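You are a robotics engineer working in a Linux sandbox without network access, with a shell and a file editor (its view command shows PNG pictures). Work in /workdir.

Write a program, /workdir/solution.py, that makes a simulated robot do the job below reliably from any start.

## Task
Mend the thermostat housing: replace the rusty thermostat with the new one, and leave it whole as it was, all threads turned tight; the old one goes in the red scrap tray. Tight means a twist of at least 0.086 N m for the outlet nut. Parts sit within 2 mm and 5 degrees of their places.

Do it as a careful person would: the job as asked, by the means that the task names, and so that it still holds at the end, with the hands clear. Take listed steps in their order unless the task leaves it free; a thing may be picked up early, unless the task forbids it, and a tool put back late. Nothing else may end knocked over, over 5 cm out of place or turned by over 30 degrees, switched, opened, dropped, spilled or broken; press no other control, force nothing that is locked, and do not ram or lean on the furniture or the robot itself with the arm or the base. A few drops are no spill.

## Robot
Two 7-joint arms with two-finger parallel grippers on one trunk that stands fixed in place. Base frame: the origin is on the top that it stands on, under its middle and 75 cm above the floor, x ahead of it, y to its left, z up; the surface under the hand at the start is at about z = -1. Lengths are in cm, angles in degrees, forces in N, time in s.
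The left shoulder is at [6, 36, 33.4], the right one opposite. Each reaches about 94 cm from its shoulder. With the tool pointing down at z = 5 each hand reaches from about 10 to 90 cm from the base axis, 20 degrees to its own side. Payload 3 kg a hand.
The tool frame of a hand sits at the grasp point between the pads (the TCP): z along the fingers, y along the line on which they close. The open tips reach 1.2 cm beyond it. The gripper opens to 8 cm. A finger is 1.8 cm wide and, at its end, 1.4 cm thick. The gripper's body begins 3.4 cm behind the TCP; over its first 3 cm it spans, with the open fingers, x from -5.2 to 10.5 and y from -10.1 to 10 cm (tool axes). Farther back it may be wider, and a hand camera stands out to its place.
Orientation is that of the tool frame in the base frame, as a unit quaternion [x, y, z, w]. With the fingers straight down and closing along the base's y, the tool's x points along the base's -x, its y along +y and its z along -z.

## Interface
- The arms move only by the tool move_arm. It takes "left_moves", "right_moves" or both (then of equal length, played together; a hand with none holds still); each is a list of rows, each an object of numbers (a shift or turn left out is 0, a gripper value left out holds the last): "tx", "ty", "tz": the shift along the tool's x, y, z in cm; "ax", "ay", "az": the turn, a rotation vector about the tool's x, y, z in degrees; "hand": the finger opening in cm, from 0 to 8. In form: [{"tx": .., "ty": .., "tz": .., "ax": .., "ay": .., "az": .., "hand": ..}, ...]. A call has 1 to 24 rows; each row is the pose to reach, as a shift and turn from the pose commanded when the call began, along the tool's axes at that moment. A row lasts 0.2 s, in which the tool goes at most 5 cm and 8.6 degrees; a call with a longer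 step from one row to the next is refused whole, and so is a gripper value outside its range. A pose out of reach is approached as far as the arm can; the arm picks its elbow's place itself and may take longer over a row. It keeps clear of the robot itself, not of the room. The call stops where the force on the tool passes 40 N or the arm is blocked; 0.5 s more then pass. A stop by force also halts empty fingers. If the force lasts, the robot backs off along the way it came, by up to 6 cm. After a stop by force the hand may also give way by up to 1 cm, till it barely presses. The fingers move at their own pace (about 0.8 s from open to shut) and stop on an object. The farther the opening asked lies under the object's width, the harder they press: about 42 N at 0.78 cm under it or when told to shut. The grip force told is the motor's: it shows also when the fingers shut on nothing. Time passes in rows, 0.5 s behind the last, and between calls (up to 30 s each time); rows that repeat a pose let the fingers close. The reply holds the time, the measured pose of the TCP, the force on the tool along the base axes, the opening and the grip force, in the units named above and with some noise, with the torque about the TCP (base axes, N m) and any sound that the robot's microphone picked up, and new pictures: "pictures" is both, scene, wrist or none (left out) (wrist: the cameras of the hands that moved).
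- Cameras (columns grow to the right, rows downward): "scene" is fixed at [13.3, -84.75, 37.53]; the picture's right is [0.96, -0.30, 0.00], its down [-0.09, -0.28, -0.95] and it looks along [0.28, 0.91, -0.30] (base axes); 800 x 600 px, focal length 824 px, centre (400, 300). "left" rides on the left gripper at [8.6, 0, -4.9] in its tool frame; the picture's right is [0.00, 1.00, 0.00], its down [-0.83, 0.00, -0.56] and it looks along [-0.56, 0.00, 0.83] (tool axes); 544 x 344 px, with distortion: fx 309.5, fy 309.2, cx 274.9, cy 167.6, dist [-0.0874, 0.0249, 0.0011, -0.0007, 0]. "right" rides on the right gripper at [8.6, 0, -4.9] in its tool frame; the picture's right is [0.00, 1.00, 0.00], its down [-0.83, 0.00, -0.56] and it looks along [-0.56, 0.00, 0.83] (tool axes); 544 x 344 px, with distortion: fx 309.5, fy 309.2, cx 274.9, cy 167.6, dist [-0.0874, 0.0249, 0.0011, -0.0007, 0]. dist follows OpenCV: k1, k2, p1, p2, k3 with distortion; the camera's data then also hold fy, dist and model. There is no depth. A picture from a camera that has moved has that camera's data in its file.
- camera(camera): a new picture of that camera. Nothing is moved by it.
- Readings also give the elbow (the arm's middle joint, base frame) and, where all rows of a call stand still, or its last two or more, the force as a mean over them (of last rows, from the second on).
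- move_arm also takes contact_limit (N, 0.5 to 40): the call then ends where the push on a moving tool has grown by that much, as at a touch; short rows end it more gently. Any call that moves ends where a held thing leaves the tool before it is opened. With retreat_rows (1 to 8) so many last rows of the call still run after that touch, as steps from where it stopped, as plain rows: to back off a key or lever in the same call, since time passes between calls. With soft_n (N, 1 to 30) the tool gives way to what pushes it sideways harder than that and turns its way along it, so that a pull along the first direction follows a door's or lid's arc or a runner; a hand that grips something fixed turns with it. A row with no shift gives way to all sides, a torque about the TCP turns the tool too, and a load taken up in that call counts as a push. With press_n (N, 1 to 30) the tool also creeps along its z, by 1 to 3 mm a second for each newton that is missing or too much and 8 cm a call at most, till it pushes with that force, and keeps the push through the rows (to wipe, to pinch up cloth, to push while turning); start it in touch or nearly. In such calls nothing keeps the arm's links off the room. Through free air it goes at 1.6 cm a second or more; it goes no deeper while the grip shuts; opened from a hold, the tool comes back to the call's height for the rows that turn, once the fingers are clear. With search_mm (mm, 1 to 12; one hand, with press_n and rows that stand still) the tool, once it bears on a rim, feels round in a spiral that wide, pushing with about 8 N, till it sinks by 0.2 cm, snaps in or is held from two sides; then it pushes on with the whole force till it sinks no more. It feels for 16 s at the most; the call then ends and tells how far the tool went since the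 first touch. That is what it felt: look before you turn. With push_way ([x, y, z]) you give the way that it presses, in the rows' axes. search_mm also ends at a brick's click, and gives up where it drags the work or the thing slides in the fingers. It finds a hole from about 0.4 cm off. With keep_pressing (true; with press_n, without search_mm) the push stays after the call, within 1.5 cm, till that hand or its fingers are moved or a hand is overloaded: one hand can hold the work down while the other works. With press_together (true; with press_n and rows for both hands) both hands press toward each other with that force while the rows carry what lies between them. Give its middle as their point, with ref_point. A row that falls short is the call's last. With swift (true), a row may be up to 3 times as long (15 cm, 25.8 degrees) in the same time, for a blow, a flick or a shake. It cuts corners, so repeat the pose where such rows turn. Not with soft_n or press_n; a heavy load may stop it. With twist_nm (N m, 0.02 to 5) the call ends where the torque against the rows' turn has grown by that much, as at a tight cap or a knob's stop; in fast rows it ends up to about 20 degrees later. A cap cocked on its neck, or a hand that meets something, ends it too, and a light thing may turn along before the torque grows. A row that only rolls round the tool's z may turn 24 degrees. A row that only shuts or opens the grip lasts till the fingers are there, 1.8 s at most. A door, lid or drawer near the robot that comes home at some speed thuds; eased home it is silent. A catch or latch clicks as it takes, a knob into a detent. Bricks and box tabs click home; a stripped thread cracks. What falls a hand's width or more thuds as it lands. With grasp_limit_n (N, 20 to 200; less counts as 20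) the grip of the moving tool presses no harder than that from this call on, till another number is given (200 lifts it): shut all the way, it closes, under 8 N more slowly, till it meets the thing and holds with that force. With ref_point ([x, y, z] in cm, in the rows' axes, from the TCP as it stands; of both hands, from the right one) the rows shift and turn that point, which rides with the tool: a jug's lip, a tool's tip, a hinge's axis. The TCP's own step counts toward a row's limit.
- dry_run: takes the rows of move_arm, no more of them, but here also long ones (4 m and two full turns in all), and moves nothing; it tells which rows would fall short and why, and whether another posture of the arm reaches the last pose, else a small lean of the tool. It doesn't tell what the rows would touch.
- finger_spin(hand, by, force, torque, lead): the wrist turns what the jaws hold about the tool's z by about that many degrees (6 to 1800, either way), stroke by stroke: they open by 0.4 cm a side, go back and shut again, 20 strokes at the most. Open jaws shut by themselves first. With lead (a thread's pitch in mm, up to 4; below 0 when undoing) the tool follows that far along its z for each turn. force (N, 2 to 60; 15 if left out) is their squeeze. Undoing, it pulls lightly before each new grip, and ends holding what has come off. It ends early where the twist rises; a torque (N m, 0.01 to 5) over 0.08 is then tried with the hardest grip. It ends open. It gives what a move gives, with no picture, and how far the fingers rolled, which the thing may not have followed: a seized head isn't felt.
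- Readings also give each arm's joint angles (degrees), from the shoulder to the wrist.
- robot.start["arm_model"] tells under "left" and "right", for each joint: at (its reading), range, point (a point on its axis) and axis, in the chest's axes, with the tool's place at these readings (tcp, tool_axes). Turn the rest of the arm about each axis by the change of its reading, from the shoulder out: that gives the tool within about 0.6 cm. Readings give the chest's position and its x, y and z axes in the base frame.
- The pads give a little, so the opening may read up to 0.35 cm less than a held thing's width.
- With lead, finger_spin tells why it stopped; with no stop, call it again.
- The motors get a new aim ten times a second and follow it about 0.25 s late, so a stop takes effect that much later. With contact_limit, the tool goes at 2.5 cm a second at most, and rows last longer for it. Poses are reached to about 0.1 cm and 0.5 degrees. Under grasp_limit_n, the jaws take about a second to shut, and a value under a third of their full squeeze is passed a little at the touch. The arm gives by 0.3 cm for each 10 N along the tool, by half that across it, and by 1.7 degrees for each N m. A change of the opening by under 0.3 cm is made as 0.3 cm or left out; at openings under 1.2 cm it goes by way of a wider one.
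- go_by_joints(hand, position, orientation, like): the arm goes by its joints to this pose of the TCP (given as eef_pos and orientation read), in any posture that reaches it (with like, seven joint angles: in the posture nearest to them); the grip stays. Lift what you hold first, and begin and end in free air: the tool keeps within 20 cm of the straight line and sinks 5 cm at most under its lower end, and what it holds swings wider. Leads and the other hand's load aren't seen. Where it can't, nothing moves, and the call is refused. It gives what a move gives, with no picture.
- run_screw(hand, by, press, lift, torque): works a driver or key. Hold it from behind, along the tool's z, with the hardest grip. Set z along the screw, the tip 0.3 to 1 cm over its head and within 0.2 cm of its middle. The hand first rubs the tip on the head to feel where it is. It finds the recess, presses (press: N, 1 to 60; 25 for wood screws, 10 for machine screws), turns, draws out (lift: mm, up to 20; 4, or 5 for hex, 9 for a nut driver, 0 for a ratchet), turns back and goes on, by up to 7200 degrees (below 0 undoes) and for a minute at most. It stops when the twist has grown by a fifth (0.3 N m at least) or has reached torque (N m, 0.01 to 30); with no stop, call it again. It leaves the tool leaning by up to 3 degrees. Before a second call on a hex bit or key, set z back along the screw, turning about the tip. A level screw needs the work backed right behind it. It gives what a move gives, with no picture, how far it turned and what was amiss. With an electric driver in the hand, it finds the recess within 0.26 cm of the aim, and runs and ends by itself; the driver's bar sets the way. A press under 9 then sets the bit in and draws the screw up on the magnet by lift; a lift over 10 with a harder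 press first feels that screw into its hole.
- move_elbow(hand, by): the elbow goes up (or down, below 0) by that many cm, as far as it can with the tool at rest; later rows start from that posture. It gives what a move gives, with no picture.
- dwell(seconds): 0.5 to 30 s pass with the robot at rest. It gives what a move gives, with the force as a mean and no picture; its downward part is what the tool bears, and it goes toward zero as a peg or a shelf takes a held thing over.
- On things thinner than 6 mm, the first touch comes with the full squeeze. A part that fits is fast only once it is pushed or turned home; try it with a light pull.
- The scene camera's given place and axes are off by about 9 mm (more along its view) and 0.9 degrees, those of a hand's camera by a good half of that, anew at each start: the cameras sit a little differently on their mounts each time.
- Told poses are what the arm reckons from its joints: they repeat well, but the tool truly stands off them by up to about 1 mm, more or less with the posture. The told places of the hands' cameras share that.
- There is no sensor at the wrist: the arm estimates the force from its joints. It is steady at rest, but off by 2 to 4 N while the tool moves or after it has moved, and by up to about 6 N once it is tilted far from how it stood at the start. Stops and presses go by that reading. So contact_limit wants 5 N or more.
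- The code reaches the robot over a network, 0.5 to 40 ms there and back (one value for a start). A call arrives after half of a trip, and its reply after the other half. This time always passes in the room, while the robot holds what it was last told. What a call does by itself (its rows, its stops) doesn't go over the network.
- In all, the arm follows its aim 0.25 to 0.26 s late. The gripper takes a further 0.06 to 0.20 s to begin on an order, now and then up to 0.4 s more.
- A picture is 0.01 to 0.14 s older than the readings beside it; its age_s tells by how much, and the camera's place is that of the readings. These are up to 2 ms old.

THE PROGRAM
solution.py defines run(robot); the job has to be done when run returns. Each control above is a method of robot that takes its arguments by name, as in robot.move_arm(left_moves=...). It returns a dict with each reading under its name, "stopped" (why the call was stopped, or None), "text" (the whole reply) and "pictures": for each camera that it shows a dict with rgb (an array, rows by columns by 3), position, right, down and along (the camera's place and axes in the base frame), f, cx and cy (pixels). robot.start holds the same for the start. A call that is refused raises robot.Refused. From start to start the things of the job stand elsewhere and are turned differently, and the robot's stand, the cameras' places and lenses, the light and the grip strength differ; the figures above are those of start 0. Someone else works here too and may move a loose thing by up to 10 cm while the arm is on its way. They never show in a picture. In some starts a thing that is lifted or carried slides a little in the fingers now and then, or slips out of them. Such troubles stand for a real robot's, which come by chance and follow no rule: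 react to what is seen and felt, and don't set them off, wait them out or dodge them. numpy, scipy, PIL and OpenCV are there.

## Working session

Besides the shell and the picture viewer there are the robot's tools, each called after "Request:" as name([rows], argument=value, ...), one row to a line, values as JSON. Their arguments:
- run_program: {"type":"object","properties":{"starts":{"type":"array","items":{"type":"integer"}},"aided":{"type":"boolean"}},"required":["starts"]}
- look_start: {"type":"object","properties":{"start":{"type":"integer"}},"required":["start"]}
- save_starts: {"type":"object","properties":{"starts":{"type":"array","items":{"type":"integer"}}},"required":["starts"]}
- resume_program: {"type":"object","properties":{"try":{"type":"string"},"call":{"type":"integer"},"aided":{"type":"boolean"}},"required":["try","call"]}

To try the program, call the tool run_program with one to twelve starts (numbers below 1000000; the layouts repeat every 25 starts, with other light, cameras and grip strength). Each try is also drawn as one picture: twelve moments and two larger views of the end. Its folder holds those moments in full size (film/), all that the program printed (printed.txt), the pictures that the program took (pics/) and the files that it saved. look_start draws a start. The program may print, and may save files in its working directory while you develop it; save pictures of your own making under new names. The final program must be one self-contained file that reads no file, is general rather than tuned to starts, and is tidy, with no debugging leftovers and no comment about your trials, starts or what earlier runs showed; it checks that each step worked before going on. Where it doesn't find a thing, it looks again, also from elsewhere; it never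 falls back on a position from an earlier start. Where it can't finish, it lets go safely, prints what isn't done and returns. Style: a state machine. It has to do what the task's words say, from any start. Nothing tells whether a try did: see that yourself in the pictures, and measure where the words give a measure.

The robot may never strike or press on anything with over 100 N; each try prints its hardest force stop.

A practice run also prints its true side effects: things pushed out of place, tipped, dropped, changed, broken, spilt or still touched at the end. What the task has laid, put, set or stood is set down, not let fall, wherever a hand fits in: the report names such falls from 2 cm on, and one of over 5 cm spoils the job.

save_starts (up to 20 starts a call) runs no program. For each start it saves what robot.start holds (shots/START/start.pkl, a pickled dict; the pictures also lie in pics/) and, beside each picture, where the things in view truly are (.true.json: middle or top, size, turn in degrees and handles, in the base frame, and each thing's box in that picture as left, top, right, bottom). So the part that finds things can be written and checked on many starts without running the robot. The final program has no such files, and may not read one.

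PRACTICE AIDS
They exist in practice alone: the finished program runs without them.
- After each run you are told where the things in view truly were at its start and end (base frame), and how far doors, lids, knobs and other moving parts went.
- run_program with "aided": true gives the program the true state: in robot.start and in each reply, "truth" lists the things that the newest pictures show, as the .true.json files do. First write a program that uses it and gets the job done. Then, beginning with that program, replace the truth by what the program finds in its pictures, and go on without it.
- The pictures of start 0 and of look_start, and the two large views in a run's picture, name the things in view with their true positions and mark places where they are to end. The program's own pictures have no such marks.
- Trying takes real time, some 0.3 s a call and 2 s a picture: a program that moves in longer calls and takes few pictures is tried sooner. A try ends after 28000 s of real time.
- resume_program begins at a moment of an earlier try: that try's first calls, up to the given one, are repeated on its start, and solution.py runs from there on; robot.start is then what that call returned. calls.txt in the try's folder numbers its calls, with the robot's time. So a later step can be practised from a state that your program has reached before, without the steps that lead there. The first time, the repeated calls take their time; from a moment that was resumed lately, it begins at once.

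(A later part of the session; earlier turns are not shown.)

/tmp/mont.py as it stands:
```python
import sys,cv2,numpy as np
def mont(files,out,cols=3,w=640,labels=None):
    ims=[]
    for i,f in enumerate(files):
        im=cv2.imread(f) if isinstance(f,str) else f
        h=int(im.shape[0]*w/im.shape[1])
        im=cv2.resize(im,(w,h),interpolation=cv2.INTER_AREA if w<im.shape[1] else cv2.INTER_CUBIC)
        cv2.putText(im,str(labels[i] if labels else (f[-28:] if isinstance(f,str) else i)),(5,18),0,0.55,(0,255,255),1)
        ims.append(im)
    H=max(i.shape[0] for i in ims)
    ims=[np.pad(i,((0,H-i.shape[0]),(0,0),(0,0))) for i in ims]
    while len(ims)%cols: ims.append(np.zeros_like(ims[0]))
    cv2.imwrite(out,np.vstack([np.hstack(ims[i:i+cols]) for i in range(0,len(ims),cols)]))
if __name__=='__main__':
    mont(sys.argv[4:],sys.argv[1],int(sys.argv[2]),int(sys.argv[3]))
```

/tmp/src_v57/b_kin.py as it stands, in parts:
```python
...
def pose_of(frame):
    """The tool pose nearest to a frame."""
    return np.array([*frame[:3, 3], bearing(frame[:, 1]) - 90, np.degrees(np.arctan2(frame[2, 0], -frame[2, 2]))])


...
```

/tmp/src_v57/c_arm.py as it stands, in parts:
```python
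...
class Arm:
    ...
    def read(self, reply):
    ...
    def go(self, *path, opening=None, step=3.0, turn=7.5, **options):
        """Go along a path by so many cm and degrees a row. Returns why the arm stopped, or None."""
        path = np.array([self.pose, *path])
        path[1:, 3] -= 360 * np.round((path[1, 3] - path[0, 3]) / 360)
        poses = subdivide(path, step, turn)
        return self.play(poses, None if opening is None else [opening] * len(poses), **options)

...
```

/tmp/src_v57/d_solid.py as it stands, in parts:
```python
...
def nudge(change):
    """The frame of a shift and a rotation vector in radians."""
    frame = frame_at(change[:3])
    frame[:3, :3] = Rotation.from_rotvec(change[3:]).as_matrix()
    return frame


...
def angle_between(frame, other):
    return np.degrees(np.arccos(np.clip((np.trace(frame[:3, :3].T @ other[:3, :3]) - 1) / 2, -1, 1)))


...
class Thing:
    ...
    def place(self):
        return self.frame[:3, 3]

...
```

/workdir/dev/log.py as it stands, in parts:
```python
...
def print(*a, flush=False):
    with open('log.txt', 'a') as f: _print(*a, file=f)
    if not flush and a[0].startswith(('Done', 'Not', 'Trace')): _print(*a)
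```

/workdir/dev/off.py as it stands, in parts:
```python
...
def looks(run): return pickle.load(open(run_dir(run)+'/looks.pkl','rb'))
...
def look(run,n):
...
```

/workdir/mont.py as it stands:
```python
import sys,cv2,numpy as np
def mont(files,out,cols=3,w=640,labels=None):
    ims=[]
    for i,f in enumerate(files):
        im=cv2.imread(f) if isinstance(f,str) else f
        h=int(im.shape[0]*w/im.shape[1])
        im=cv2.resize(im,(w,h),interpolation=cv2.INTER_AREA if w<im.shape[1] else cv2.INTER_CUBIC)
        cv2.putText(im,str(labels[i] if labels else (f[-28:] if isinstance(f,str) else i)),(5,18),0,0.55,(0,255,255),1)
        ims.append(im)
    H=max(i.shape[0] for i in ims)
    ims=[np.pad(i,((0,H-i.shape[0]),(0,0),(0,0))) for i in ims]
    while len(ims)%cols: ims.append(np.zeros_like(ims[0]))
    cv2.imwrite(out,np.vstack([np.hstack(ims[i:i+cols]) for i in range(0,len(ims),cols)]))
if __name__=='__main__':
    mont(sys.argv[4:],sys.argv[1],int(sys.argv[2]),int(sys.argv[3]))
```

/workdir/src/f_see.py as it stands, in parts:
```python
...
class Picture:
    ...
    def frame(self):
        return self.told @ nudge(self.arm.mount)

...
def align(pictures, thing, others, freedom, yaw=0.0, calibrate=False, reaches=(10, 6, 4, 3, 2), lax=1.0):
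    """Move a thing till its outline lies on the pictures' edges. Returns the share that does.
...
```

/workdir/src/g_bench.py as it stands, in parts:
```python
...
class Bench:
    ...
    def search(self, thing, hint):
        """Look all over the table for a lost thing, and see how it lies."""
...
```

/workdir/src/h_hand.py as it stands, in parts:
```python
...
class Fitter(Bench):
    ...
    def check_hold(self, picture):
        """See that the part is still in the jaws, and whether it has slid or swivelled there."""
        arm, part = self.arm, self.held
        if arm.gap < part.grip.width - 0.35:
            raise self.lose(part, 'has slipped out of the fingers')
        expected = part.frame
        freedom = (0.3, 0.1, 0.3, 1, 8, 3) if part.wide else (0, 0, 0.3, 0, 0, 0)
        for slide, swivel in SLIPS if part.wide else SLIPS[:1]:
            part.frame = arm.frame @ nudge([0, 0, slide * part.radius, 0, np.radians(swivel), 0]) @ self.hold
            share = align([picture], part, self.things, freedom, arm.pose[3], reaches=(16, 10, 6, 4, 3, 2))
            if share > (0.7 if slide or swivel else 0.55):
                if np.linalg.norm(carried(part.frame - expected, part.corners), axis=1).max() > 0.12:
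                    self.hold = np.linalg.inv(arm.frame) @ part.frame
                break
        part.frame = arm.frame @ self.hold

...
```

```bash
cd /workdir && export OMP_NUM_THREADS=1 OPENBLAS_NUM_THREADS=1 && cat > /tmp/th2.py <<'E'
exec(open('/workdir/dev/off.py').read())
for R in sorted(glob.glob('/workdir/runs/05[27]_*')):
    R=R.split('/')[-1]
    for l in looks(R):
        if l['held'] and l['things'][-1][0]=='new thermostat' and l['gap']>1.7:
            p,T,l=look(R,l['n']); t=T[-1]; F=t.frame; H=[x for x in T if x.name=='housing'][0]
            if np.linalg.norm((H.place-t.place)[:2])>3: continue
            out=[]
            for dz in (0,-0.42):
                t.frame=p.arm.frame@nudge([0,0,dz,0,0,0])@np.linalg.inv(p.arm.frame)@F
                s=align([p],t,T[:-1],(0.3,0.1,0.3,1,8,3),pose_of(p.arm.frame)[3],reaches=(16,10,6,4,3,2))
                out.append(f'{s:.2f} {(t.frame-F)[:3,3]} {angle_between(t.frame,F):.1f}'.ljust(32))
            print(R,l['n'],f'h={F[2,3]-H.place[2]:.1f}',*out)
E
python /tmp/th2.py
```

```text
052_start601 312 h=9.3 0.78 [0.05 0.04 0.01] 0.3        0.78 [0.05 0.04 0.02] 0.3       
052_start601 314 h=3.1 0.55 [0.01 0.01 0.01] 0.2        0.55 [0.03 0.03 0.02] 0.3       
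052_start601 317 h=2.2 0.67 [0.03 0.06 0.07] 0.1        0.68 [0.04 0.07 0.07] 0.2       
052_start603 348 h=9.3 0.79 [ 0.03 -0.02  0.04] 0.5     0.72 [0.03 0.01 0.22] 2.7       
052_start603 350 h=3.0 0.58 [-0.05 -0.1   0.22] 3.8     0.46 [ 0.   -0.02  0.49] 7.4    
052_start603 353 h=2.2 0.82 [-0.02 -0.11  0.24] 3.2     0.62 [0.21 0.2  0.32] 2.4       
052_start604 333 h=9.3 0.89 [-0.03  0.05  0.06] 0.3     0.90 [-0.03  0.05  0.06] 0.2    
052_start604 335 h=3.0 0.56 [0.01 0.07 0.05] 0.4        0.56 [0.01 0.07 0.06] 0.4       
052_start604 338 h=2.2 0.58 [0.   0.03 0.21] 2.0        0.58 [-0.01  0.04  0.22] 1.9    
052_start609 382 h=9.3 0.87 [-0.06 -0.01  0.01] 0.7     0.86 [-0.07 -0.01  0.02] 0.6    
052_start609 384 h=3.0 0.60 [-0.06 -0.    0.06] 0.3     0.60 [-0.07  0.    0.08] 0.3    
052_start609 387 h=2.2 0.61 [-0.01 -0.    0.1 ] 0.7     0.60 [-0.03 -0.    0.11] 0.7    
052_start612 361 h=9.2 0.77 [ 0.02 -0.01  0.  ] 0.6     0.78 [ 0.02 -0.01  0.  ] 0.7    
052_start612 363 h=2.9 0.53 [ 0.01 -0.03 -0.07] 1.0     0.53 [ 0.03 -0.04 -0.06] 1.1    
052_start612 367 h=2.2 0.63 [-0.03 -0.    0.02] 0.2     0.62 [-0.02 -0.    0.04] 0.2    
052_start614 367 h=9.3 0.82 [-0.08  0.07 -0.22] 1.1     0.83 [-0.08  0.07 -0.21] 1.0    
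052_start614 369 h=3.1 0.61 [-0.   -0.01 -0.03] 0.3     0.61 [-0.01 -0.01 -0.02] 0.4    
052_start614 374 h=2.3 0.60 [ 0.   -0.01 -0.01] 0.5     0.61 [ 0.01 -0.02  0.02] 0.4    
052_start616 329 h=9.3 0.81 [0.   0.02 0.01] 0.3        0.80 [-0.    0.01  0.03] 0.2    
052_start616 331 h=3.0 0.51 [-0.01 -0.01  0.02] 0.4     0.51 [-0.01 -0.02  0.04] 0.6    
052_start616 335 h=2.2 0.54 [-0.   -0.02  0.06] 0.4     0.56 [0.11 0.18 0.26] 2.3       
052_start619 315 h=9.4 0.86 [-0.06 -0.04 -0.05] 0.9     0.86 [-0.07 -0.03 -0.04] 0.8    
052_start619 317 h=3.1 0.59 [-0.03 -0.03 -0.  ] 0.5     0.58 [-0.04 -0.03  0.01] 0.6    
052_start619 325 h=2.2 0.81 [-0.04 -0.04  0.  ] 0.8     0.81 [-0.06 -0.04  0.02] 0.9    
052_start621 383 h=9.3 0.91 [ 0.02 -0.09  0.02] 0.9     0.91 [ 0.01 -0.05  0.08] 0.3    
052_start621 385 h=3.1 0.53 [-0.01 -0.06  0.04] 0.5     0.51 [-0.02 -0.    0.12] 1.1    
052_start621 389 h=2.2 0.80 [ 0.03 -0.09  0.03] 0.5     0.77 [0.02 0.   0.2 ] 2.2       
052_start622 379 h=9.3 0.78 [-0.16 -0.08 -0.07] 0.6     0.77 [-0.15 -0.08 -0.07] 0.7    
052_start622 381 h=3.1 0.63 [-0.14 -0.08 -0.04] 0.6     0.63 [-0.13 -0.07 -0.04] 0.6    
052_start622 386 h=2.2 0.90 [-0.13 -0.03 -0.06] 0.3     0.89 [-0.11 -0.02 -0.06] 0.3    
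052_start623 436 h=9.3 0.85 [0.   0.03 0.05] 0.2        0.85 [0.01 0.03 0.06] 0.3       
052_start623 438 h=3.0 0.54 [-0.04  0.02  0.03] 0.3     0.54 [-0.03  0.02  0.05] 0.2    
052_start623 443 h=2.2 0.68 [0.   0.   0.02] 0.3        0.68 [0.01 0.   0.03] 0.2       
057_start900 321 h=9.3 0.81 [ 0.08  0.04 -0.03] 0.3     0.82 [ 0.07  0.04 -0.02] 0.4    
057_start900 323 h=3.0 0.59 [ 0.09  0.04 -0.4 ] 0.7     0.10 [-0.05 -0.05  0.49] 3.3    
057_start900 329 h=2.4 0.91 [-0.13 -0.02  0.01] 2.8     0.92 [-0.16 -0.03  0.02] 2.9    
057_start902 314 h=9.4 0.86 [-0.01 -0.02  0.07] 0.2     0.86 [-0.01 -0.02  0.07] 0.2    
057_start902 316 h=3.1 0.73 [ 0.03 -0.01  0.07] 0.8     0.73 [ 0.03 -0.01  0.08] 0.9    
057_start902 320 h=2.2 0.64 [-0.   -0.04  0.05] 0.2     0.61 [ 0.03 -0.05  0.5 ] 5.5    
057_start904 343 h=9.3 0.87 [-0.03 -0.05  0.02] 0.7     0.87 [-0.03 -0.05  0.04] 0.5    
057_start904 345 h=3.0 0.53 [ 0.   -0.03  0.03] 0.5     0.54 [ 0.   -0.02  0.05] 0.8    
057_start904 349 h=2.3 0.69 [ 0.01 -0.02  0.03] 0.5     0.68 [ 0.01 -0.02  0.05] 0.6    
057_start906 353 h=9.2 0.95 [-0.02 -0.    0.02] 0.4     0.95 [-0.03 -0.    0.03] 0.4    
057_start906 355 h=2.9 0.60 [-0.04 -0.01 -0.01] 0.4     0.60 [-0.05 -0.02  0.01] 0.5    
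057_start906 361 h=2.2 0.80 [-0.01 -0.02 -0.02] 0.3     0.80 [-0.02 -0.02 -0.01] 0.4    
057_start909 325 h=9.2 0.86 [-0.05  0.01  0.02] 0.6     0.84 [-0.03  0.01  0.05] 0.3    
057_start909 327 h=3.0 0.58 [-0.02  0.01  0.04] 0.3     0.59 [-0.01  0.    0.08] 0.4    
057_start909 335 h=2.2 0.67 [0.01 0.03 0.08] 0.8        0.67 [0.01 0.03 0.09] 0.8       
057_start911 372 h=9.2 0.88 [-0.02 -0.01  0.02] 0.7     0.87 [-0.02 -0.01  0.03] 0.7    
057_start911 374 h=3.0 0.59 [-0.    0.05 -0.01] 0.3     0.52 [0.11 0.18 0.31] 4.5       
057_start911 377 h=2.2 0.77 [0.01 0.04 0.03] 0.1        0.77 [-0.    0.03  0.04] 0.1    
057_start913 371 h=9.4 0.83 [ 0.02 -0.01 -0.02] 0.8     0.83 [ 0.02 -0.   -0.01] 0.8    
057_start913 373 h=3.1 0.57 [ 0.04 -0.06 -0.02] 0.5     0.57 [ 0.03 -0.04 -0.  ] 0.6    
057_start913 378 h=2.2 0.82 [ 0.05 -0.    0.  ] 0.3     0.90 [-0.14  0.18  0.24] 2.1    
057_start915 392 h=9.3 0.94 [ 0.04 -0.01 -0.  ] 0.3     0.94 [ 0.03 -0.01  0.01] 0.3    
057_start915 394 h=3.1 0.61 [ 0.04  0.02 -0.01] 0.3     0.61 [0.03 0.02 0.  ] 0.2       
057_start915 401 h=2.3 0.85 [ 0.    0.03 -0.01] 0.3     0.84 [-0.01  0.03  0.  ] 0.3    
057_start917 703 h=9.4 0.87 [-0.01 -0.03 -0.09] 0.8     0.88 [-0.01 -0.03 -0.09] 0.7    
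057_start917 705 h=3.1 0.71 [-0.04 -0.05 -0.21] 2.7     0.70 [-0.04 -0.05 -0.2 ] 2.7    
057_start917 708 h=2.2 0.77 [0.05 0.   0.01] 0.3        0.61 [0.15 0.11 0.07] 4.3       
057_start919 315 h=9.2 0.91 [-0.02  0.01  0.04] 0.3     0.91 [-0.03  0.    0.04] 0.3    
057_start919 317 h=2.9 0.55 [-0.02  0.01  0.02] 0.3     0.55 [-0.02  0.    0.03] 0.3    
057_start919 321 h=2.2 0.78 [-0.04  0.    0.02] 0.4     0.84 [-0.14 -0.07  0.13] 0.7    
057_start921 353 h=9.3 0.82 [-0.04 -0.02  0.04] 0.5     0.82 [-0.04 -0.02  0.04] 0.5    
057_start921 355 h=3.0 0.53 [-0.04 -0.    0.02] 0.3     0.52 [-0.01  0.05  0.07] 1.1    
057_start921 364 h=2.2 0.77 [-0.03 -0.05  0.05] 0.5     0.78 [-0.01 -0.01  0.12] 0.9    
057_start923 420 h=9.4 0.87 [-0.02  0.06  0.01] 0.9     0.87 [0.01 0.01 0.08] 0.3       
057_start923 422 h=3.2 0.46 [-0.02  0.02  0.02] 0.4     0.46 [ 0.03 -0.05  0.15] 1.9    
057_start923 426 h=2.2 0.69 [0.01 0.02 0.09] 0.1        0.69 [ 0.06 -0.07  0.29] 3.2    
```

```bash
cd /workdir && sed -i 's/(0.7 if slide or swivel else 0.55)/(0.7 if slide or swivel else 0.5)/' src/h_hand.py && cat > /tmp/sp.py <<'E'
import re,glob
for f in sorted(glob.glob('/workdir/runs/0[3-5]*/log.txt')):
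    L=open(f).read().split('\n')
    for i,l in enumerate(L):
        if 'TROUBLE in wrench_nut' in l and 'force' in l or 'TROUBLE' in l and 'cannot be turned' in l:
            n=int(l.split()[0]); go=[x for x in L[:i] if ' go [' in x][-1:]
            before=0
            for x in L[i-1::-1]:
                if '=====' in x: break
                before+='wrench_nut -' in x
            after=0
            for x in L[i+1:]:
                if 'sits nut' in x: break
                if 'wrench_nut -' in x:
                    if 'None' not in x: break
                    after+=1
            print(f.split('/')[-2],n,re.search(r'at (\d+) N',l)[1] if ' N' in l else l[-60:],'strokes before',before,'free after',after,'step',n-int(go[0].split()[0]) if go else '',re.sub(' +',' ',go[0])[10:] if go else '')
E
python /tmp/sp.py; ls dev; grep -c "wrench_nut -" runs/05[2567]*/log.txt | awk -F: '{s+=$2} END{print s}'; ls runs | cut -c1-3 | uniq -c | tail -25 | tr '\n' ' '
```

```text
034_start216 195 40 strokes before 0 free after 0 step 4 o [ 0.04 -0. 0.1 ] F [-1.7 2.3 4.7] 1.26
034_start217 844 79 strokes before 8 free after 0 step 2 go [-0.07 0.02 0.52] F [-2.1 -5.5 13.6] 1.24
042_start414 780 64 strokes before 8 free after 0 step 3 go [0.06 0.04 0.43] F [-2.5 5.2 16.8] 1.23
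052_start621 48 44 strokes before 0 free after 9 step 1 [0.07 0.01 0.47] F [-3.9 3.5 9.4] 1.23
055_start702 1271 40 strokes before 8 free after 0 step 2 go [0.01 0.03 0.51] F [2.8 3.7 8.5] 1.22
057_start900 687 68 strokes before 8 free after 0 step 3 go [-0.02 -0.04 0.49] F [ 1.4 4. 12.4] 1.22
aid.py
base0.py
bases.pkl
batch.sh
dims.json
dr.sh
drop.py
e1.py
e10.py
e11.py
e12.py
e13.py
e14.py
e2.py
e3.py
e4.py
e5.py
e6.py
e7.py
e8.py
e9.py
geo.py
geofit.py
kin0.py
layouts.json
layouts.py
log.py
mount0.npy
off.py
p1.py
p2.py
sim.py
sum.sh
sv.py
tr.sh
v.py
z.py
908
     12 033      12 034       1 035       1 036       4 037      12 038      12 039       1 040       1 041      12 042       1 043       1 044       1 045       1 046       1 047       1 048       1 049       1 050      12 051      11 052       1 053       1 054      12 055      12 056      12 057 
```

```bash
cd /workdir && for d in runs/03[56]_* runs/04[013-9]_* runs/050* runs/05[34]_*; do echo "== $d $(wc -l < $d/log.txt)"; grep "^RESUME" $d/solution.py; sed -n '/^_print = print/,$p' $d/solution.py | tail -n +5 | cut -c1-170 | head -30; grep "!! " $d/log.txt | sed "s,head pan[^|]*| ,,; s,; the commanded.*,,; s,  *, ,g" | cut -c1-100 | head -5; done 2>&1 | head -190
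```

```text
== runs/035_start209 1
RESUME = None
def run(robot):
    global P
    P = Proxy(robot)
    J = Job(robot); b = J.bench; b.things = []; b.table = -0.5
    arm = b.arms[0]
    b.take_up(arm)
    out = []
    for place in [(9.5, -22.5), (3.1, -16.3), (7, -11.3), (18.9, -29.1), (13, -22.4), (0, -19)]:
        grips = list(product(range(0, 360, 20), (-15, 0, 15, 30, 42)))
        tasks = np.array([[grasp_pose(J.new, frame_at((*place, -0.5)), *g)] for g in grips])
        costs, ways = b.rate(arm, tasks, 3.6)
        for g, c, w in zip(grips, costs, ways):
            if c < 150:
                try: t = robot.dry_run(left_moves=arm.rows(w[1:]))['text']
                except robot.Refused as e: t = 'refused ' + str(e)
                out.append((place, g, c, w, t))
    pickle.dump((out, arm.joints, b.arms[1].joints), open('dry.pkl', 'wb'))
== runs/036_start6 10
RESUME = None
def run(robot):
    global P
    P = Proxy(robot)
    a = Arm(P, 'left')
    p = a.pose.copy(); o = []
    for dz in np.arange(0.1, 1.2, 0.1):
        a.jaws(1.85); a.move(raised(p, dz)); a.jaws(0, 28); o.append(f'{a.position[2]-p[2]:.2f}:{a.gap}')
    print(*o); o = []
    a.jaws(1.85)
    for dz in np.arange(0.0, -0.55, -0.07):
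        a.jaws(2.3); a.move(raised(p, dz), step=0.1); a.jaws(0, 28); o.append(f'{a.position[2]-p[2]:.2f}:{a.gap}')
        if a.gap > 1.6: break
    print(*o, p, [t['centre'] for t in robot.camera(camera='left')['truth'] if 'nut' in t['name']], [t['size'] for t in robot.camera(camera='left')['truth'] if 'nut' in t
== runs/040_start404 123
RESUME = ('039_start404', 734)

def PATCH(job):
    bench, arm = job.bench, job.bench.arm
    nut = next(nut for nut in job.nuts if nut in job.housing.parts and nut not in job.twists)
    def tq(n=6):
        v = []
        for _ in range(n):
            arm.read(P.dwell(seconds=0.5)); v.append(arm.twist)
        return np.array(v)
    def yaws():
        bench.look()
        n = min((t for t in P.truth if t['name'] == 'outlet nut'), key=lambda t: np.linalg.norm(np.array(t['centre']) - arm.position), default={'yaw': None})
        return n['yaw'], [t['yaw'] for t in P.truth if 'housing' in t['name']]
    say(P.dwell(seconds=3)['text'][:1500])
    say('rest', tq(16))
    say('rest4', [P.dwell(seconds=4)[arm.side + '_ft_torque'][2] for _ in range(6)])
    v = []
    for _ in range(6):
        arm.play([arm.pose] * 8); v.append(arm.twist)
    say('rows8', v, arm.reply['text'][:900])
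    bench.screw(nut, 2 - job.flats_up(nut))
    for k in range(5):
        middle = arm.pose
        arm.move(turned(middle, 30), opening=NUT_SLACK, turn=20)
        say('open', tq(4))
        arm.jaws(0, WRENCH_SQUEEZE)
        arm.move(raised(arm.pose, -0.45), step=0.06)
        say('shut', arm.gap, tq(4), arm.force, yaws())
        g0 = arm.gap
        for j in range(8):
== runs/041_start404 122
RESUME = ('039_start404', 734)
bash: line 721: runs/043_start414/log.txt: No such file or directory
== runs/043_start414 
grep: runs/043_start414/log.txt: No such file or directory
bash: line 721: runs/044_start414/log.txt: No such file or directory
== runs/044_start414 
grep: runs/044_start414/log.txt: No such file or directory
bash: line 721: runs/045_start414/log.txt: No such file or directory
== runs/045_start414 
grep: runs/045_start414/log.txt: No such file or directory
bash: line 721: runs/046_start414/log.txt: No such file or directory
== runs/046_start414 
grep: runs/046_start414/log.txt: No such file or directory
bash: line 721: runs/047_start414/log.txt: No such file or directory
== runs/047_start414 
grep: runs/047_start414/log.txt: No such file or directory
bash: line 721: runs/048_start414/log.txt: No such file or directory
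== runs/048_start414 
grep: runs/048_start414/log.txt: No such file or directory
bash: line 721: runs/049_start409/log.txt: No such file or directory
== runs/049_start409 
grep: runs/049_start409/log.txt: No such file or directory
bash: line 721: runs/050_start409/log.txt: No such file or directory
== runs/050_start409 
grep: runs/050_start409/log.txt: No such file or directory
== runs/053_start622 99
RESUME = ('052_start622', 783)
def PATCH(job):
    b = job.bench
    if not hasattr(b, 'workplace'): b.workplace, b.origins = Thing('workplace', Job(P).housing.solids, job.housing.frame), []
== runs/054_start622 93
RESUME = ('052_start622', 783)
def PATCH(job):
    b = job.bench
    if not hasattr(b, 'workplace'): b.workplace, b.origins = Thing('workplace', Job(P).housing.solids, job.housing.frame), []
```

```bash
cd /workdir && for d in runs/04[3-9]_* runs/050*; do echo "== $d"; n=$(grep -n "^def run" $d/solution.py | tail -1 | cut -d: -f1); tail -n +$n $d/solution.py | cut -c1-190 | head -32; echo "--"; cut -c1-210 $d/printed.txt | head -14; done 2>&1 | head -330
```

```text
== runs/043_start414
def run(robot):
    r=robot.start
    def show(r): print(r['clock'], r['left_eef_pos'], r['left_wrist_force'], r['left_ft_torque'], r['left_finger_gap'], r['left_joint angles'], r['stopped'])
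    show(r)
    for i in range(16):
        r=robot.move_arm(left_moves=[dict(az=1.5)])
        show(r)
    for t in r.get('truth',[]): print(t)
--
1229.4 [26.64, 5.25, 8.4] [-0.5, 8.3, 19.1] [-0.11, 0.25, 0.06] 1.23 [14.1, 6.1, 38.2, 161.0, -15.3, 14.2, -16.8] None
1230.1 [26.64, 5.24, 8.4] [-1.6, 7.8, 19.4] [0.02, 0.28, 0.1] 1.23 [14.0, 6.1, 38.3, 160.9, -15.8, 14.3, -17.8] None
1230.8 [26.65, 5.24, 8.4] [-1.3, 8.2, 18.4] [-0.07, 0.16, 0.16] 1.23 [13.4, 6.2, 38.8, 161.0, -15.2, 14.3, -19.8] None
1231.6 [26.65, 5.23, 8.4] [-1.7, 7.7, 18.8] [0.02, 0.11, 0.24] 1.23 [13.4, 6.2, 38.8, 160.9, -15.7, 14.4, -20.6] None
1232.4 [26.66, 5.22, 8.39] [0.0, 9.1, 19.1] [-0.01, 0.16, 0.12] 1.23 [12.9, 6.3, 39.3, 160.9, -15.5, 14.3, -22.5] None
1233.1 [26.66, 5.2, 8.4] [1.9, 7.1, 17.1] [-0.15, 0.32, 0.29] 1.23 [12.9, 6.3, 39.3, 160.8, -16.2, 14.4, -23.3] None
1233.8 [26.68, 5.17, 8.39] [0.7, 5.4, 17.5] [-0.02, 0.29, 0.32] 1.23 [12.2, 6.4, 40.0, 160.9, -15.6, 14.3, -25.7] None
1234.5 [26.68, 5.17, 8.38] [1.4, 5.5, 16.3] [-0.04, 0.22, 0.42] 1.23 [12.1, 6.4, 40.0, 160.9, -16.1, 14.3, -26.4] None
1235.2 [26.68, 5.16, 8.38] [0.7, 4.9, 16.0] [-0.19, 0.07, 0.43] 1.23 [11.9, 6.5, 40.2, 160.6, -16.3, 14.8, -27.9] None
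1236.0 [26.68, 5.15, 8.38] [1.2, 5.2, 17.1] [-0.11, 0.25, 0.45] 1.23 [12.0, 6.5, 40.1, 160.6, -16.8, 14.8, -28.5] None
1236.7 [26.68, 5.15, 8.39] [0.6, 6.6, 17.0] [-0.2, 0.23, 0.39] 1.26 [11.5, 6.5, 40.5, 160.7, -16.8, 14.5, -30.4] None
1237.4 [26.69, 5.14, 8.38] [-1.0, 2.7, 16.4] [-0.14, 0.26, 0.46] 1.26 [11.2, 6.6, 40.8, 160.6, -17.0, 14.8, -31.8] None
1238.1 [26.69, 5.12, 8.38] [-0.9, 4.5, 17.4] [-0.07, 0.35, 0.42] 1.26 [11.1, 6.6, 40.8, 160.6, -17.5, 14.8, -32.9] None
1238.8 [26.69, 5.12, 8.38] [-1.6, 4.8, 17.6] [-0.12, 0.37, 0.28] 1.26 [10.4, 6.7, 41.5, 160.7, -16.9, 14.5, -34.8] None
== runs/044_start414
def run(robot):
    r=robot.start
    def show(r): print(r['clock'], r['left_eef_pos'], r['left_wrist_force'], r['left_ft_torque'][2], r['left_finger_gap'], (r['stopped'] or '')[30:90])
    show(r)
    for cyc in range(8):
        for az in [10,10,10,-10,-10,-10]:
            r=robot.move_arm(left_moves=[dict(az=az)])
            if cyc<2 or r['stopped']: show(r)
            if r['stopped']: return
--
1229.4 [26.64, 5.25, 8.4] [-0.5, 8.3, 19.1] 0.06 1.23 
1230.1 [26.66, 5.18, 8.39] [-0.9, 8.2, 18.7] 0.28 1.23 
1230.8 [26.67, 5.15, 8.39] [-1.7, 3.8, 18.7] 0.32 1.26 
1231.8 [26.63, 5.05, 8.37] [-1.6, 2.3, 17.5] 0.52 1.34 
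1232.5 [26.64, 5.03, 8.37] [-3.3, 1.1, 18.5] 0.16 1.26 
1233.2 [26.65, 5.05, 8.37] [2.2, 1.7, 13.9] 0.21 1.23 
1234.0 [26.66, 5.05, 8.37] [3.2, 2.3, 14.4] 0.19 1.23 
1234.7 [26.65, 5.03, 8.37] [-0.6, 0.8, 15.4] 0.4 1.23 
1235.4 [26.64, 5.02, 8.37] [-2.8, -0.7, 16.3] 0.38 1.26 
1236.2 [26.61, 5.0, 8.37] [-0.2, -1.8, 15.7] 0.16 1.34 
1236.9 [26.65, 5.05, 8.37] [-0.7, 0.3, 16.0] 0.12 1.26 
1237.6 [26.65, 5.03, 8.37] [2.1, 1.6, 15.5] 0.05 1.23 
1238.3 [26.67, 5.03, 8.37] [2.6, 3.0, 13.9] -0.16 1.23 
== runs/045_start414
def run(robot):
    r=robot.start
    rng=np.random.default_rng(1)
    def show(r,*a): print(*a, r['clock'], r['left_eef_pos'], r['left_wrist_force'], r['left_ft_torque'][2], r['left_finger_gap'], (r['stopped'] or '')[30:130])
    def yaw(r):
        x,y,_,_=r['left_orientation']; return -2*np.degrees(np.arctan2(x,y))
    show(r,yaw(r)); n=0
    for cyc in range(100):
        for to in [-60-rng.uniform(0,5),-92-rng.uniform(0,6)]:
            d=yaw(r)-to
            dz=(17-r['left_wrist_force'][2])*0.02
            r=robot.move_arm(left_moves=[dict(az=d*k/3,tz=dz) for k in (1,2,3)],contact_limit=10)
            if cyc<1 or cyc==99 or r['stopped']: show(r,cyc,round(to),round(yaw(r))); n+=1
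            if n>12: return
--
-83.67629851300234 1229.4 [26.64, 5.25, 8.4] [-0.5, 8.3, 19.1] 0.06 1.23 
0 -63 -83 1230.2 [26.58, 5.19, 8.39] [-0.6, -1.1, 3.7] -0.06 1.23 the force on the tool passed its limit at 78 N (the readings are from after the stop); the commanded
0 -98 -85 1231.2 [26.61, 5.17, 8.4] [-0.2, -0.4, 2.1] 0.11 1.23 the force on the tool changed by as much as was asked; the commanded pose now lies on the row's line
1 -61 -82 1232.1 [26.6, 5.17, 8.4] [1.0, 0.3, 2.0] 0.03 1.23 the force on the tool changed by as much as was asked; the commanded pose now lies on the row's line
1 -98 -83 1233.0 [26.6, 5.16, 8.4] [-0.1, 0.4, 0.8] 0.15 1.23 the force on the tool changed by as much as was asked; the commanded pose now lies on the row's line
2 -62 -83 1233.9 [26.61, 5.14, 8.41] [4.1, -1.8, -0.1] 0.15 1.23 the force on the tool changed by as much as was asked; the commanded pose now lies on the row's line
2 -95 -84 1234.9 [26.58, 5.15, 8.37] [-1.2, -0.1, 1.5] 0.25 1.23 the force on the tool changed by as much as was asked; the commanded pose now lies on the row's line
3 -64 -80 1235.9 [26.58, 5.15, 8.37] [1.2, -0.1, 1.2] 0.09 1.23 the force on the tool changed by as much as was asked; the commanded pose now lies on the row's line
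3 -94 -81 1236.8 [26.53, 5.12, 8.36] [-0.5, 0.4, -0.2] 0.09 1.26 the force on the tool changed by as much as was asked; the commanded pose now lies on the row's line
4 -63 -80 1237.7 [26.54, 5.13, 8.36] [2.1, 0.0, 0.1] 0.12 1.26 the force on the tool changed by as much as was asked; the commanded pose now lies on the row's line
4 -92 -80 1238.6 [26.49, 5.16, 8.27] [-0.5, -0.2, -0.9] 0.07 1.26 the force on the tool changed by as much as was asked; the commanded pose now lies on the row's line
5 -64 -77 1239.6 [26.51, 5.17, 8.25] [0.4, -0.1, 1.3] 0.14 1.26 the force on the tool changed by as much as was asked; the commanded pose now lies on the row's line
5 -95 -79 1240.5 [26.48, 5.17, 8.23] [-0.4, 1.4, -0.3] 0.39 1.26 the force on the tool changed by as much as was asked; the commanded pose now lies on the row's line
6 -62 -78 1241.4 [26.47, 5.17, 8.23] [0.7, -0.2, 0.0] 0.08 1.26 the force on the tool changed by as much as was asked; the commanded pose now lies on the row's line
== runs/046_start414
def run(robot):
    r=robot.start
    def yaw(r):
        x,y,_,_=r['left_orientation']; return -2*np.degrees(np.arctan2(x,y))
    def nut(r): return [t['yaw'] for t in robot.camera(camera='left')['truth'] if t['name'] in ('outlet nut','thermostat housing')]
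    for mid in (-83.7,-78,-70,-80,-82,-83.7,-85,-87,-90):
        out=[]
        for k in range(5):
            dz=(15-r['left_wrist_force'][2])*0.025
            d=yaw(r)-mid
            r=robot.move_arm(left_moves=[dict(az=d*min(1,(i+1)/3)+1.0*np.sin(i*np.pi/6),tz=dz*min(1,(i+1)/3)) for i in range(24)])
            out.append(f"{yaw(r):.1f}/{r['left_wrist_force'][2]:.0f}"+(('!'+r['stopped'][11:18]+r['stopped'].split(' at ')[1][:5]) if r['stopped'] else ''))
        print(mid,r['clock'],out,nut(r))
--
-83.7 1256.0 ['-83.4/12', '-83.5/14', '-83.0/17', '-83.2/12', '-83.0/15'] [-125.0, -125.0, 7.0, 30.0]
-78 1282.6 ['-77.7/14', '-77.1/14', '-78.0/20', '-77.2/9', '-77.8/21'] [-125.0, -125.0, 12.0, 30.0]
-70 1309.2 ['-69.2/14', '-69.9/12', '-69.3/14', '-69.3/18', '-69.6/15'] [-125.0, -125.0, 20.0, 30.0]
-80 1335.9 ['-79.6/12', '-79.5/17', '-79.5/12', '-79.3/16', '-79.3/16'] [-125.0, -125.0, 11.0, 30.0]
-82 1363.4 ['-81.8/18', '-81.2/16', '-81.8/15', '-81.6/2!row 24 76 N ', '-81.4/14'] [-124.0, -124.0, 9.0, 30.0]
-83.7 1390.0 ['-83.1/14', '-83.2/17', '-83.4/13', '-83.0/17', '-83.3/11'] [-124.0, -124.0, 6.0, 30.0]
-85 1416.6 ['-84.5/13', '-84.5/12', '-84.5/13', '-84.7/13', '-84.2/12'] [-124.0, -124.0, 6.0, 30.0]
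-87 1443.2 ['-86.6/16', '-86.5/14', '-86.7/18', '-86.3/13', '-86.7/17'] [-124.0, -124.0, 3.0, 30.0]
-90 1469.8 ['-89.5/14', '-89.4/10', '-89.5/17', '-89.4/16', '-89.6/16'] [-124.0, -124.0, 0.0, 30.0]
== runs/047_start414
def run(robot):
    r=robot.start
    def yaw(r):
        x,y,_,_=r['left_orientation']; return -2*np.degrees(np.arctan2(x,y))
    def nut(r): return [t['yaw'] for t in robot.camera(camera='left')['truth'] if t['name'] in ('outlet nut','thermostat housing')]
    for name,seq,press in (('fast',[-78,-64,-78,-92]*6,15),('stop',[-74,-74,-84,-84,-84,-84,-92,-84]*3,15),('fast',[-78,-64,-78,-92]*6,15),('stop',[-74,-74,-82,-82,-82,-82,-92,-84]*3,15),('f
        out=[]
        for k in range(8):
            dz=(press-r['left_wrist_force'][2])*0.02
            y=yaw(r)
            r=robot.move_arm(left_moves=[dict(az=y-a,tz=dz*min(1,(i+1)/3)) for i,a in enumerate(seq)])
            out.append(f"{yaw(r):.0f}/{r['left_wrist_force'][2]:.0f}"+(('!'+r['stopped'][11:18]+r['stopped'].split(' at ')[1][:5]) if r['stopped'] else ''))
        print(name,r['clock'],*out,nut(r),r['left_eef_pos'])
--
fast 1263.2 -83/2!row 2 (78 N  -83/2!row 6 (40 N  -92/9 -92/8 -92/10 -87/5!row 22 118 N -91/11 -92/16 [-125.0, -125.0, -2.0, 30.0] [26.76, 4.99, 8.06]
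stop 1290.3 -85/13 -84/13 -84/1!row 5 (81 N  -84/2!row 1 (70 N  -81/1!row 10 66 N  -83/2!row 13 60 N  -84/14 -85/-0!row 16 111 N [-125.0, -124.0, 5.0, 30.0] [26.78, 4.97, 8.05]
fast 1326.6 -85/2!row 13 44 N  -91/15 -92/12 -83/2!row 23 63 N  -85/0!row 17 66 N  -92/14 -92/15 -88/1!row 14 66 N  [-125.0, -124.0, 3.0, 30.0] [26.89, 4.84, 8.06]
stop 1364.5 -84/14 -84/13 -84/13 -84/2!row 8 (82 N  -84/14 -84/12 -84/3!row 18 50 N  -84/9 [-125.0, -124.0, 6.0, 30.0] [26.94, 4.83, 8.06]
fast0 1407.1 -92/6 -92/-1 -92/4 -92/5 -92/1 -92/3 -92/6 -92/-0 [-126.0, -124.0, -2.0, 30.0] [26.94, 4.82, 8.07]
== runs/048_start414
def run(robot):
    r=robot.start
    def yaw(r):
        x,y,_,_=r['left_orientation']; return -2*np.degrees(np.arctan2(x,y))
    def nut(r): return [t['yaw'] for t in robot.camera(camera='left')['truth'] if t['name'] in ('outlet nut','thermostat housing')]
    seq=[-78,-64,-78,-92]*6
    for press in (0,4,7,10,13):
        out=[]
        for k in range(3): r=robot.move_arm(left_moves=[dict(tz=(press-r['left_wrist_force'][2])*0.02)])
        for k in range(12):
            dz=(press-r['left_wrist_force'][2])*0.01
            y=yaw(r)
            r=robot.move_arm(left_moves=[dict(az=y-a,tz=dz*min(1,(i+1)/3)) for i,a in enumerate(seq)])
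            out.append(f"{r['left_wrist_force'][2]:.0f}"+((f'!{yaw(r):.0f} '+r['stopped'].split(' at ')[1][:5]) if r['stopped'] else ''))
        print(press,r['clock'],*out,nut(r),r['left_eef_pos'])
--
0 1292.3 -0 -0 1 0 -0 0!-84 63 N  -0 -1 0 1 1 0 [-126.0, -126.0, -1.0, 30.0] [26.52, 5.15, 8.39]
4 1356.8 4 1 5 5 1!-87 81 N  1 2!-90 60 N  2 2!-87 85 N  1!-90 50 N  1 2 [-128.0, -128.0, 1.0, 30.0] [26.38, 5.12, 8.38]
7 1418.9 2!-90 44 N  5 4 3!-90 82 N  2 4 5 5 8 5 4!-90 110 N 0 [-129.0, -128.0, 2.0, 30.0] [26.26, 4.88, 8.41]
Traceback (most recent call last):
  File "solution.py", line 15, in run
    out.append(f"{r['left_wrist_force'][2]:.0f}"+((f'!{yaw(r):.0f} '+r['stopped'].split(' at ')[1][:5]) if r['stopped'] else ''))
                                                                     ~~~~~~~~~~~~~~~~~~~~~~~~~~^^^
IndexError: list index out of range
== runs/049_start409
def run(robot):
    r=robot.start
    S='left' if r['left_finger_gap']<1.5 else 'right'
    def yaw(r):
        x,y,_,_=r[S+'_orientation']; return -2*np.degrees(np.arctan2(x,y))
    y0=yaw(r)-OFF
    rel=lambda r:(yaw(r)-y0+180)%360-180
    def nut(r): return [t['yaw'] for t in robot.camera(camera=S)['truth'] if t['name'] in ('outlet nut','thermostat housing')]
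    seq=[16,30,16,2]*6
    for press in (12,12):
        out=[]
        for k in range(10):
            dz=(press-r[S+'_wrist_force'][2])*0.015
            y=rel(r)
            r=robot.move_arm(**{S+'_moves':[dict(az=y-a,tz=dz*min(1,(i+1)/3)) for i,a in enumerate(seq)]})
            out.append(f"{r[S+'_wrist_force'][2]:.0f}"+((f'!{rel(r):.0f} '+r['stopped'][15:17]+' '+r['stopped'].split(' at ')[-1][:5]) if r['stopped'] else ''))
        print(press,r['clock'],*out,nut(r),r[S+'_eef_pos'])
--
12 114.5 9 11 12 13 11 11 12 11 13 10 [-99.0, -96.0, -99.0, -99.0] [27.65, -12.03, 8.08]
12 168.3 14 11 12 13 12 13 12 13 10 14 [-99.0, -96.0, -99.0, -99.0] [27.61, -12.07, 8.08]
== runs/050_start409
def run(robot):
    r=robot.start
    S='left' if r['left_finger_gap']<1.5 else 'right'
    def yaw(r):
        x,y,_,_=r[S+'_orientation']; return -2*np.degrees(np.arctan2(x,y))
    y0=yaw(r)-OFF
    rel=lambda r:(yaw(r)-y0+180)%360-180
    def nut(r): return [t['yaw'] for t in robot.camera(camera=S)['truth'] if t['name'] in ('outlet nut','thermostat housing')]
    seq=[16,30,16,2]*6
    for press in (12,12):
        out=[]
        for k in range(10):
            dz=(press-r[S+'_wrist_force'][2])*0.015
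            y=rel(r)
            r=robot.move_arm(**{S+'_moves':[dict(az=y-a,tz=dz*min(1,(i+1)/3)) for i,a in enumerate(seq)]})
            out.append(f"{r[S+'_wrist_force'][2]:.0f}"+((f'!{rel(r):.0f} '+r['stopped'][15:17]+' '+r['stopped'].split(' at ')[-1][:5]) if r['stopped'] else ''))
        print(press,r['clock'],*out,nut(r),r[S+'_eef_pos'])
--
12 1240.1 6 8 11 -2!23 24 72 N  9 8 1!22 24 55 N  -2 6 6 [-102.0, -103.0, 17.0, -90.0] [21.26, -7.27, 7.77]
12 1292.0 1!17 17 69 N  5 8 8 10 11 10 15 13 8 [-103.0, -103.0, 17.0, -90.0] [21.19, -7.31, 7.73]
```

```bash
cd /workdir && cat > /tmp/st.py <<'E'
import re,glob,collections
C=collections.Counter()
for f in sorted(glob.glob('/workdir/runs/0[45]*/log.txt')):
    n=0; ok=False
    for l in open(f):
        if 'fit_nut ====' in l: n=0; ok=True
        if 'recover ===' in l: ok=False
        if 'wrench_nut -' in l and ok:
            if 'None' in l: n+=1
            else:
                g=[int(x.split('/')[0]) for x in re.findall(r'\d+/-?\d+',l)]
                k=len([x for x in g if x<70])-9
                C[n*6+k]+=1; ok=False
print(sorted(C.items()))
E
python /tmp/st.py
cat > solution.py <<'E'
import numpy as np
def run(robot):
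    r=robot.start
    S='left' if r['left_finger_gap']<1.5 else 'right'
    def yaw(r):
        x,y,_,_=r[S+'_orientation']; return -2*np.degrees(np.arctan2(x,y))
    y0=yaw(r)-10
    rel=lambda r:(yaw(r)-y0+180)%360-180
    def nut(): return [t['yaw'] for t in robot.camera(camera=S)['truth'] if t['name'] in ('outlet nut','thermostat housing')]
    def mv(rows,**k): return robot.move_arm(**{S+'_moves':rows},**k)
    print(r[S+'_eef_pos'],nut())
    r=mv([dict(tz=-0.45)])
    P=np.array(r[S+'_eef_pos'])
    for name,hand,lim,amp in (('spanner1.34',1.34,200,20),('pinch',1.1,200,16),('squeeze20',0,20,16),('squeeze28',0,28,16),('spanner1.30',1.30,200,20)):
        r=mv([dict(az=rel(r)-5)]*2)
        r=mv([dict(hand=1.85)],grasp_limit_n=200); r=mv([dict(tz=r[S+'_eef_pos'][2]-P[2])]); r=mv([dict(hand=hand)],grasp_limit_n=lim)
        out=[]
        for k in range(16):
            y=rel(r)
            r=mv([dict(az=y-a) for a in [5,5-amp,5,5+amp]*6])
            out.append(f"{r[S+'_wrist_force'][2]:.0f}"+((f'!{rel(r):.0f} '+r['stopped'].split(' at ')[-1][:5]) if r['stopped'] else ''))
        a=nut(); y=rel(r); r=mv([dict(az=y-a) for a in [5,5-amp]])
        print(name,r[S+'_finger_gap'],r[S+'_grasp_force'],*out,a,nut(),r[S+'_eef_pos'])
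E
```

```text
[(50, 2), (51, 32), (52, 72), (53, 1), (54, 9), (55, 9), (56, 4), (57, 1), (58, 3), (61, 3)]
```

Request:
resume_program(try="057_start900", call=686, aided=true)

```text
start 900: the program ran to its end; ended at 1557 s after 117 calls; force stops 0; side effects: th nut1 is still touched; picture: runs/058_start900/film.png
truly, at the start (base frame, cm): thermostat housing middle [20.7, -6.7, 3.5], turned -86.0 degrees; new thermostat middle [22.6, -26.7, 1.4], turned 70.0 degrees; water outlet middle [22.5, -6.2, 7.5], turned -86.0 degrees; outlet nut middle [26.3, -5.9, 7.1], turned -86.0 degrees; outlet nut middle [18.5, -2.1, 7.1], turned -86.0 degrees; outlet nut middle [19.1, -10.7, 7.1], turned -86.0 degrees; scrap top [17.3, 9.8, -0.3], turned -78.0 degrees; leaflet middle [49.9, -9.6, 12.6], turned -67.0 degrees
truly, at the end (base frame, cm): thermostat housing middle [22.7, -8.4, 3.5], turned -94.0 degrees; water outlet middle [24.5, -8.1, 7.5], turned -94.0 degrees; outlet nut middle [28.3, -8.3, 7.1], turned -156.0 degrees; outlet nut middle [21.1, -3.5, 7.1], turned 72.0 degrees; outlet nut middle [31.1, -24.0, -0.1], turned 30.0 degrees; rusty thermostat middle [17.8, 7.8, 1.8], turned 52.0 degrees; scrap top [17.3, 9.8, -0.3], turned -78.0 degrees; red scrap tray middle [17.3, 9.8, 0.8], turned -78.0 degrees; leaflet middle [49.9, -9.6, 12.6], turned -67.0 degrees
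[22.1, -4.79, 8.25] [-85.0, -149.0, 45.0, 30.0]
spanner1.34 1.21 36.0 1 -0 1 0 1 2 1 1 1 0 -1 0 0 0 0 -0 [-104.0, -167.0, 61.0, 30.0] [-105.0, -168.0, 21.0, 30.0] [22.09, -4.76, 8.24]
pinch 1.26 17.4 1 1 2 0 0 1 0 0 -0 1 2 1 3 4 4 -0 [-105.0, -168.0, 57.0, 30.0] [-106.0, -169.0, 24.0, 30.0] [22.13, -4.78, 8.34]
squeeze20 1.24 17.0 1 0 0 1 1 0 3 2 4 4 5 2 4 3 4 4 [-107.0, -169.0, 56.0, 30.0] [-107.0, -170.0, 24.0, 30.0] [22.12, -4.76, 8.25]
squeeze28 1.21 24.5 -0 1 4 4 2 4 4 4 3 2 3 3 3 4 4 3 [-107.0, -170.0, 56.0, 30.0] [-108.0, -171.0, 25.0, 30.0] [22.11, -4.71, 8.23]
spanner1.30 1.38 0.2 1 -1 1 1 1 1 1 0 1 1 1 1 1 -1 -1 -0 [-93.0, -156.0, 73.0, 30.0] [-94.0, -156.0, 72.0, 30.0] [22.12, -4.84, 8.22]
```

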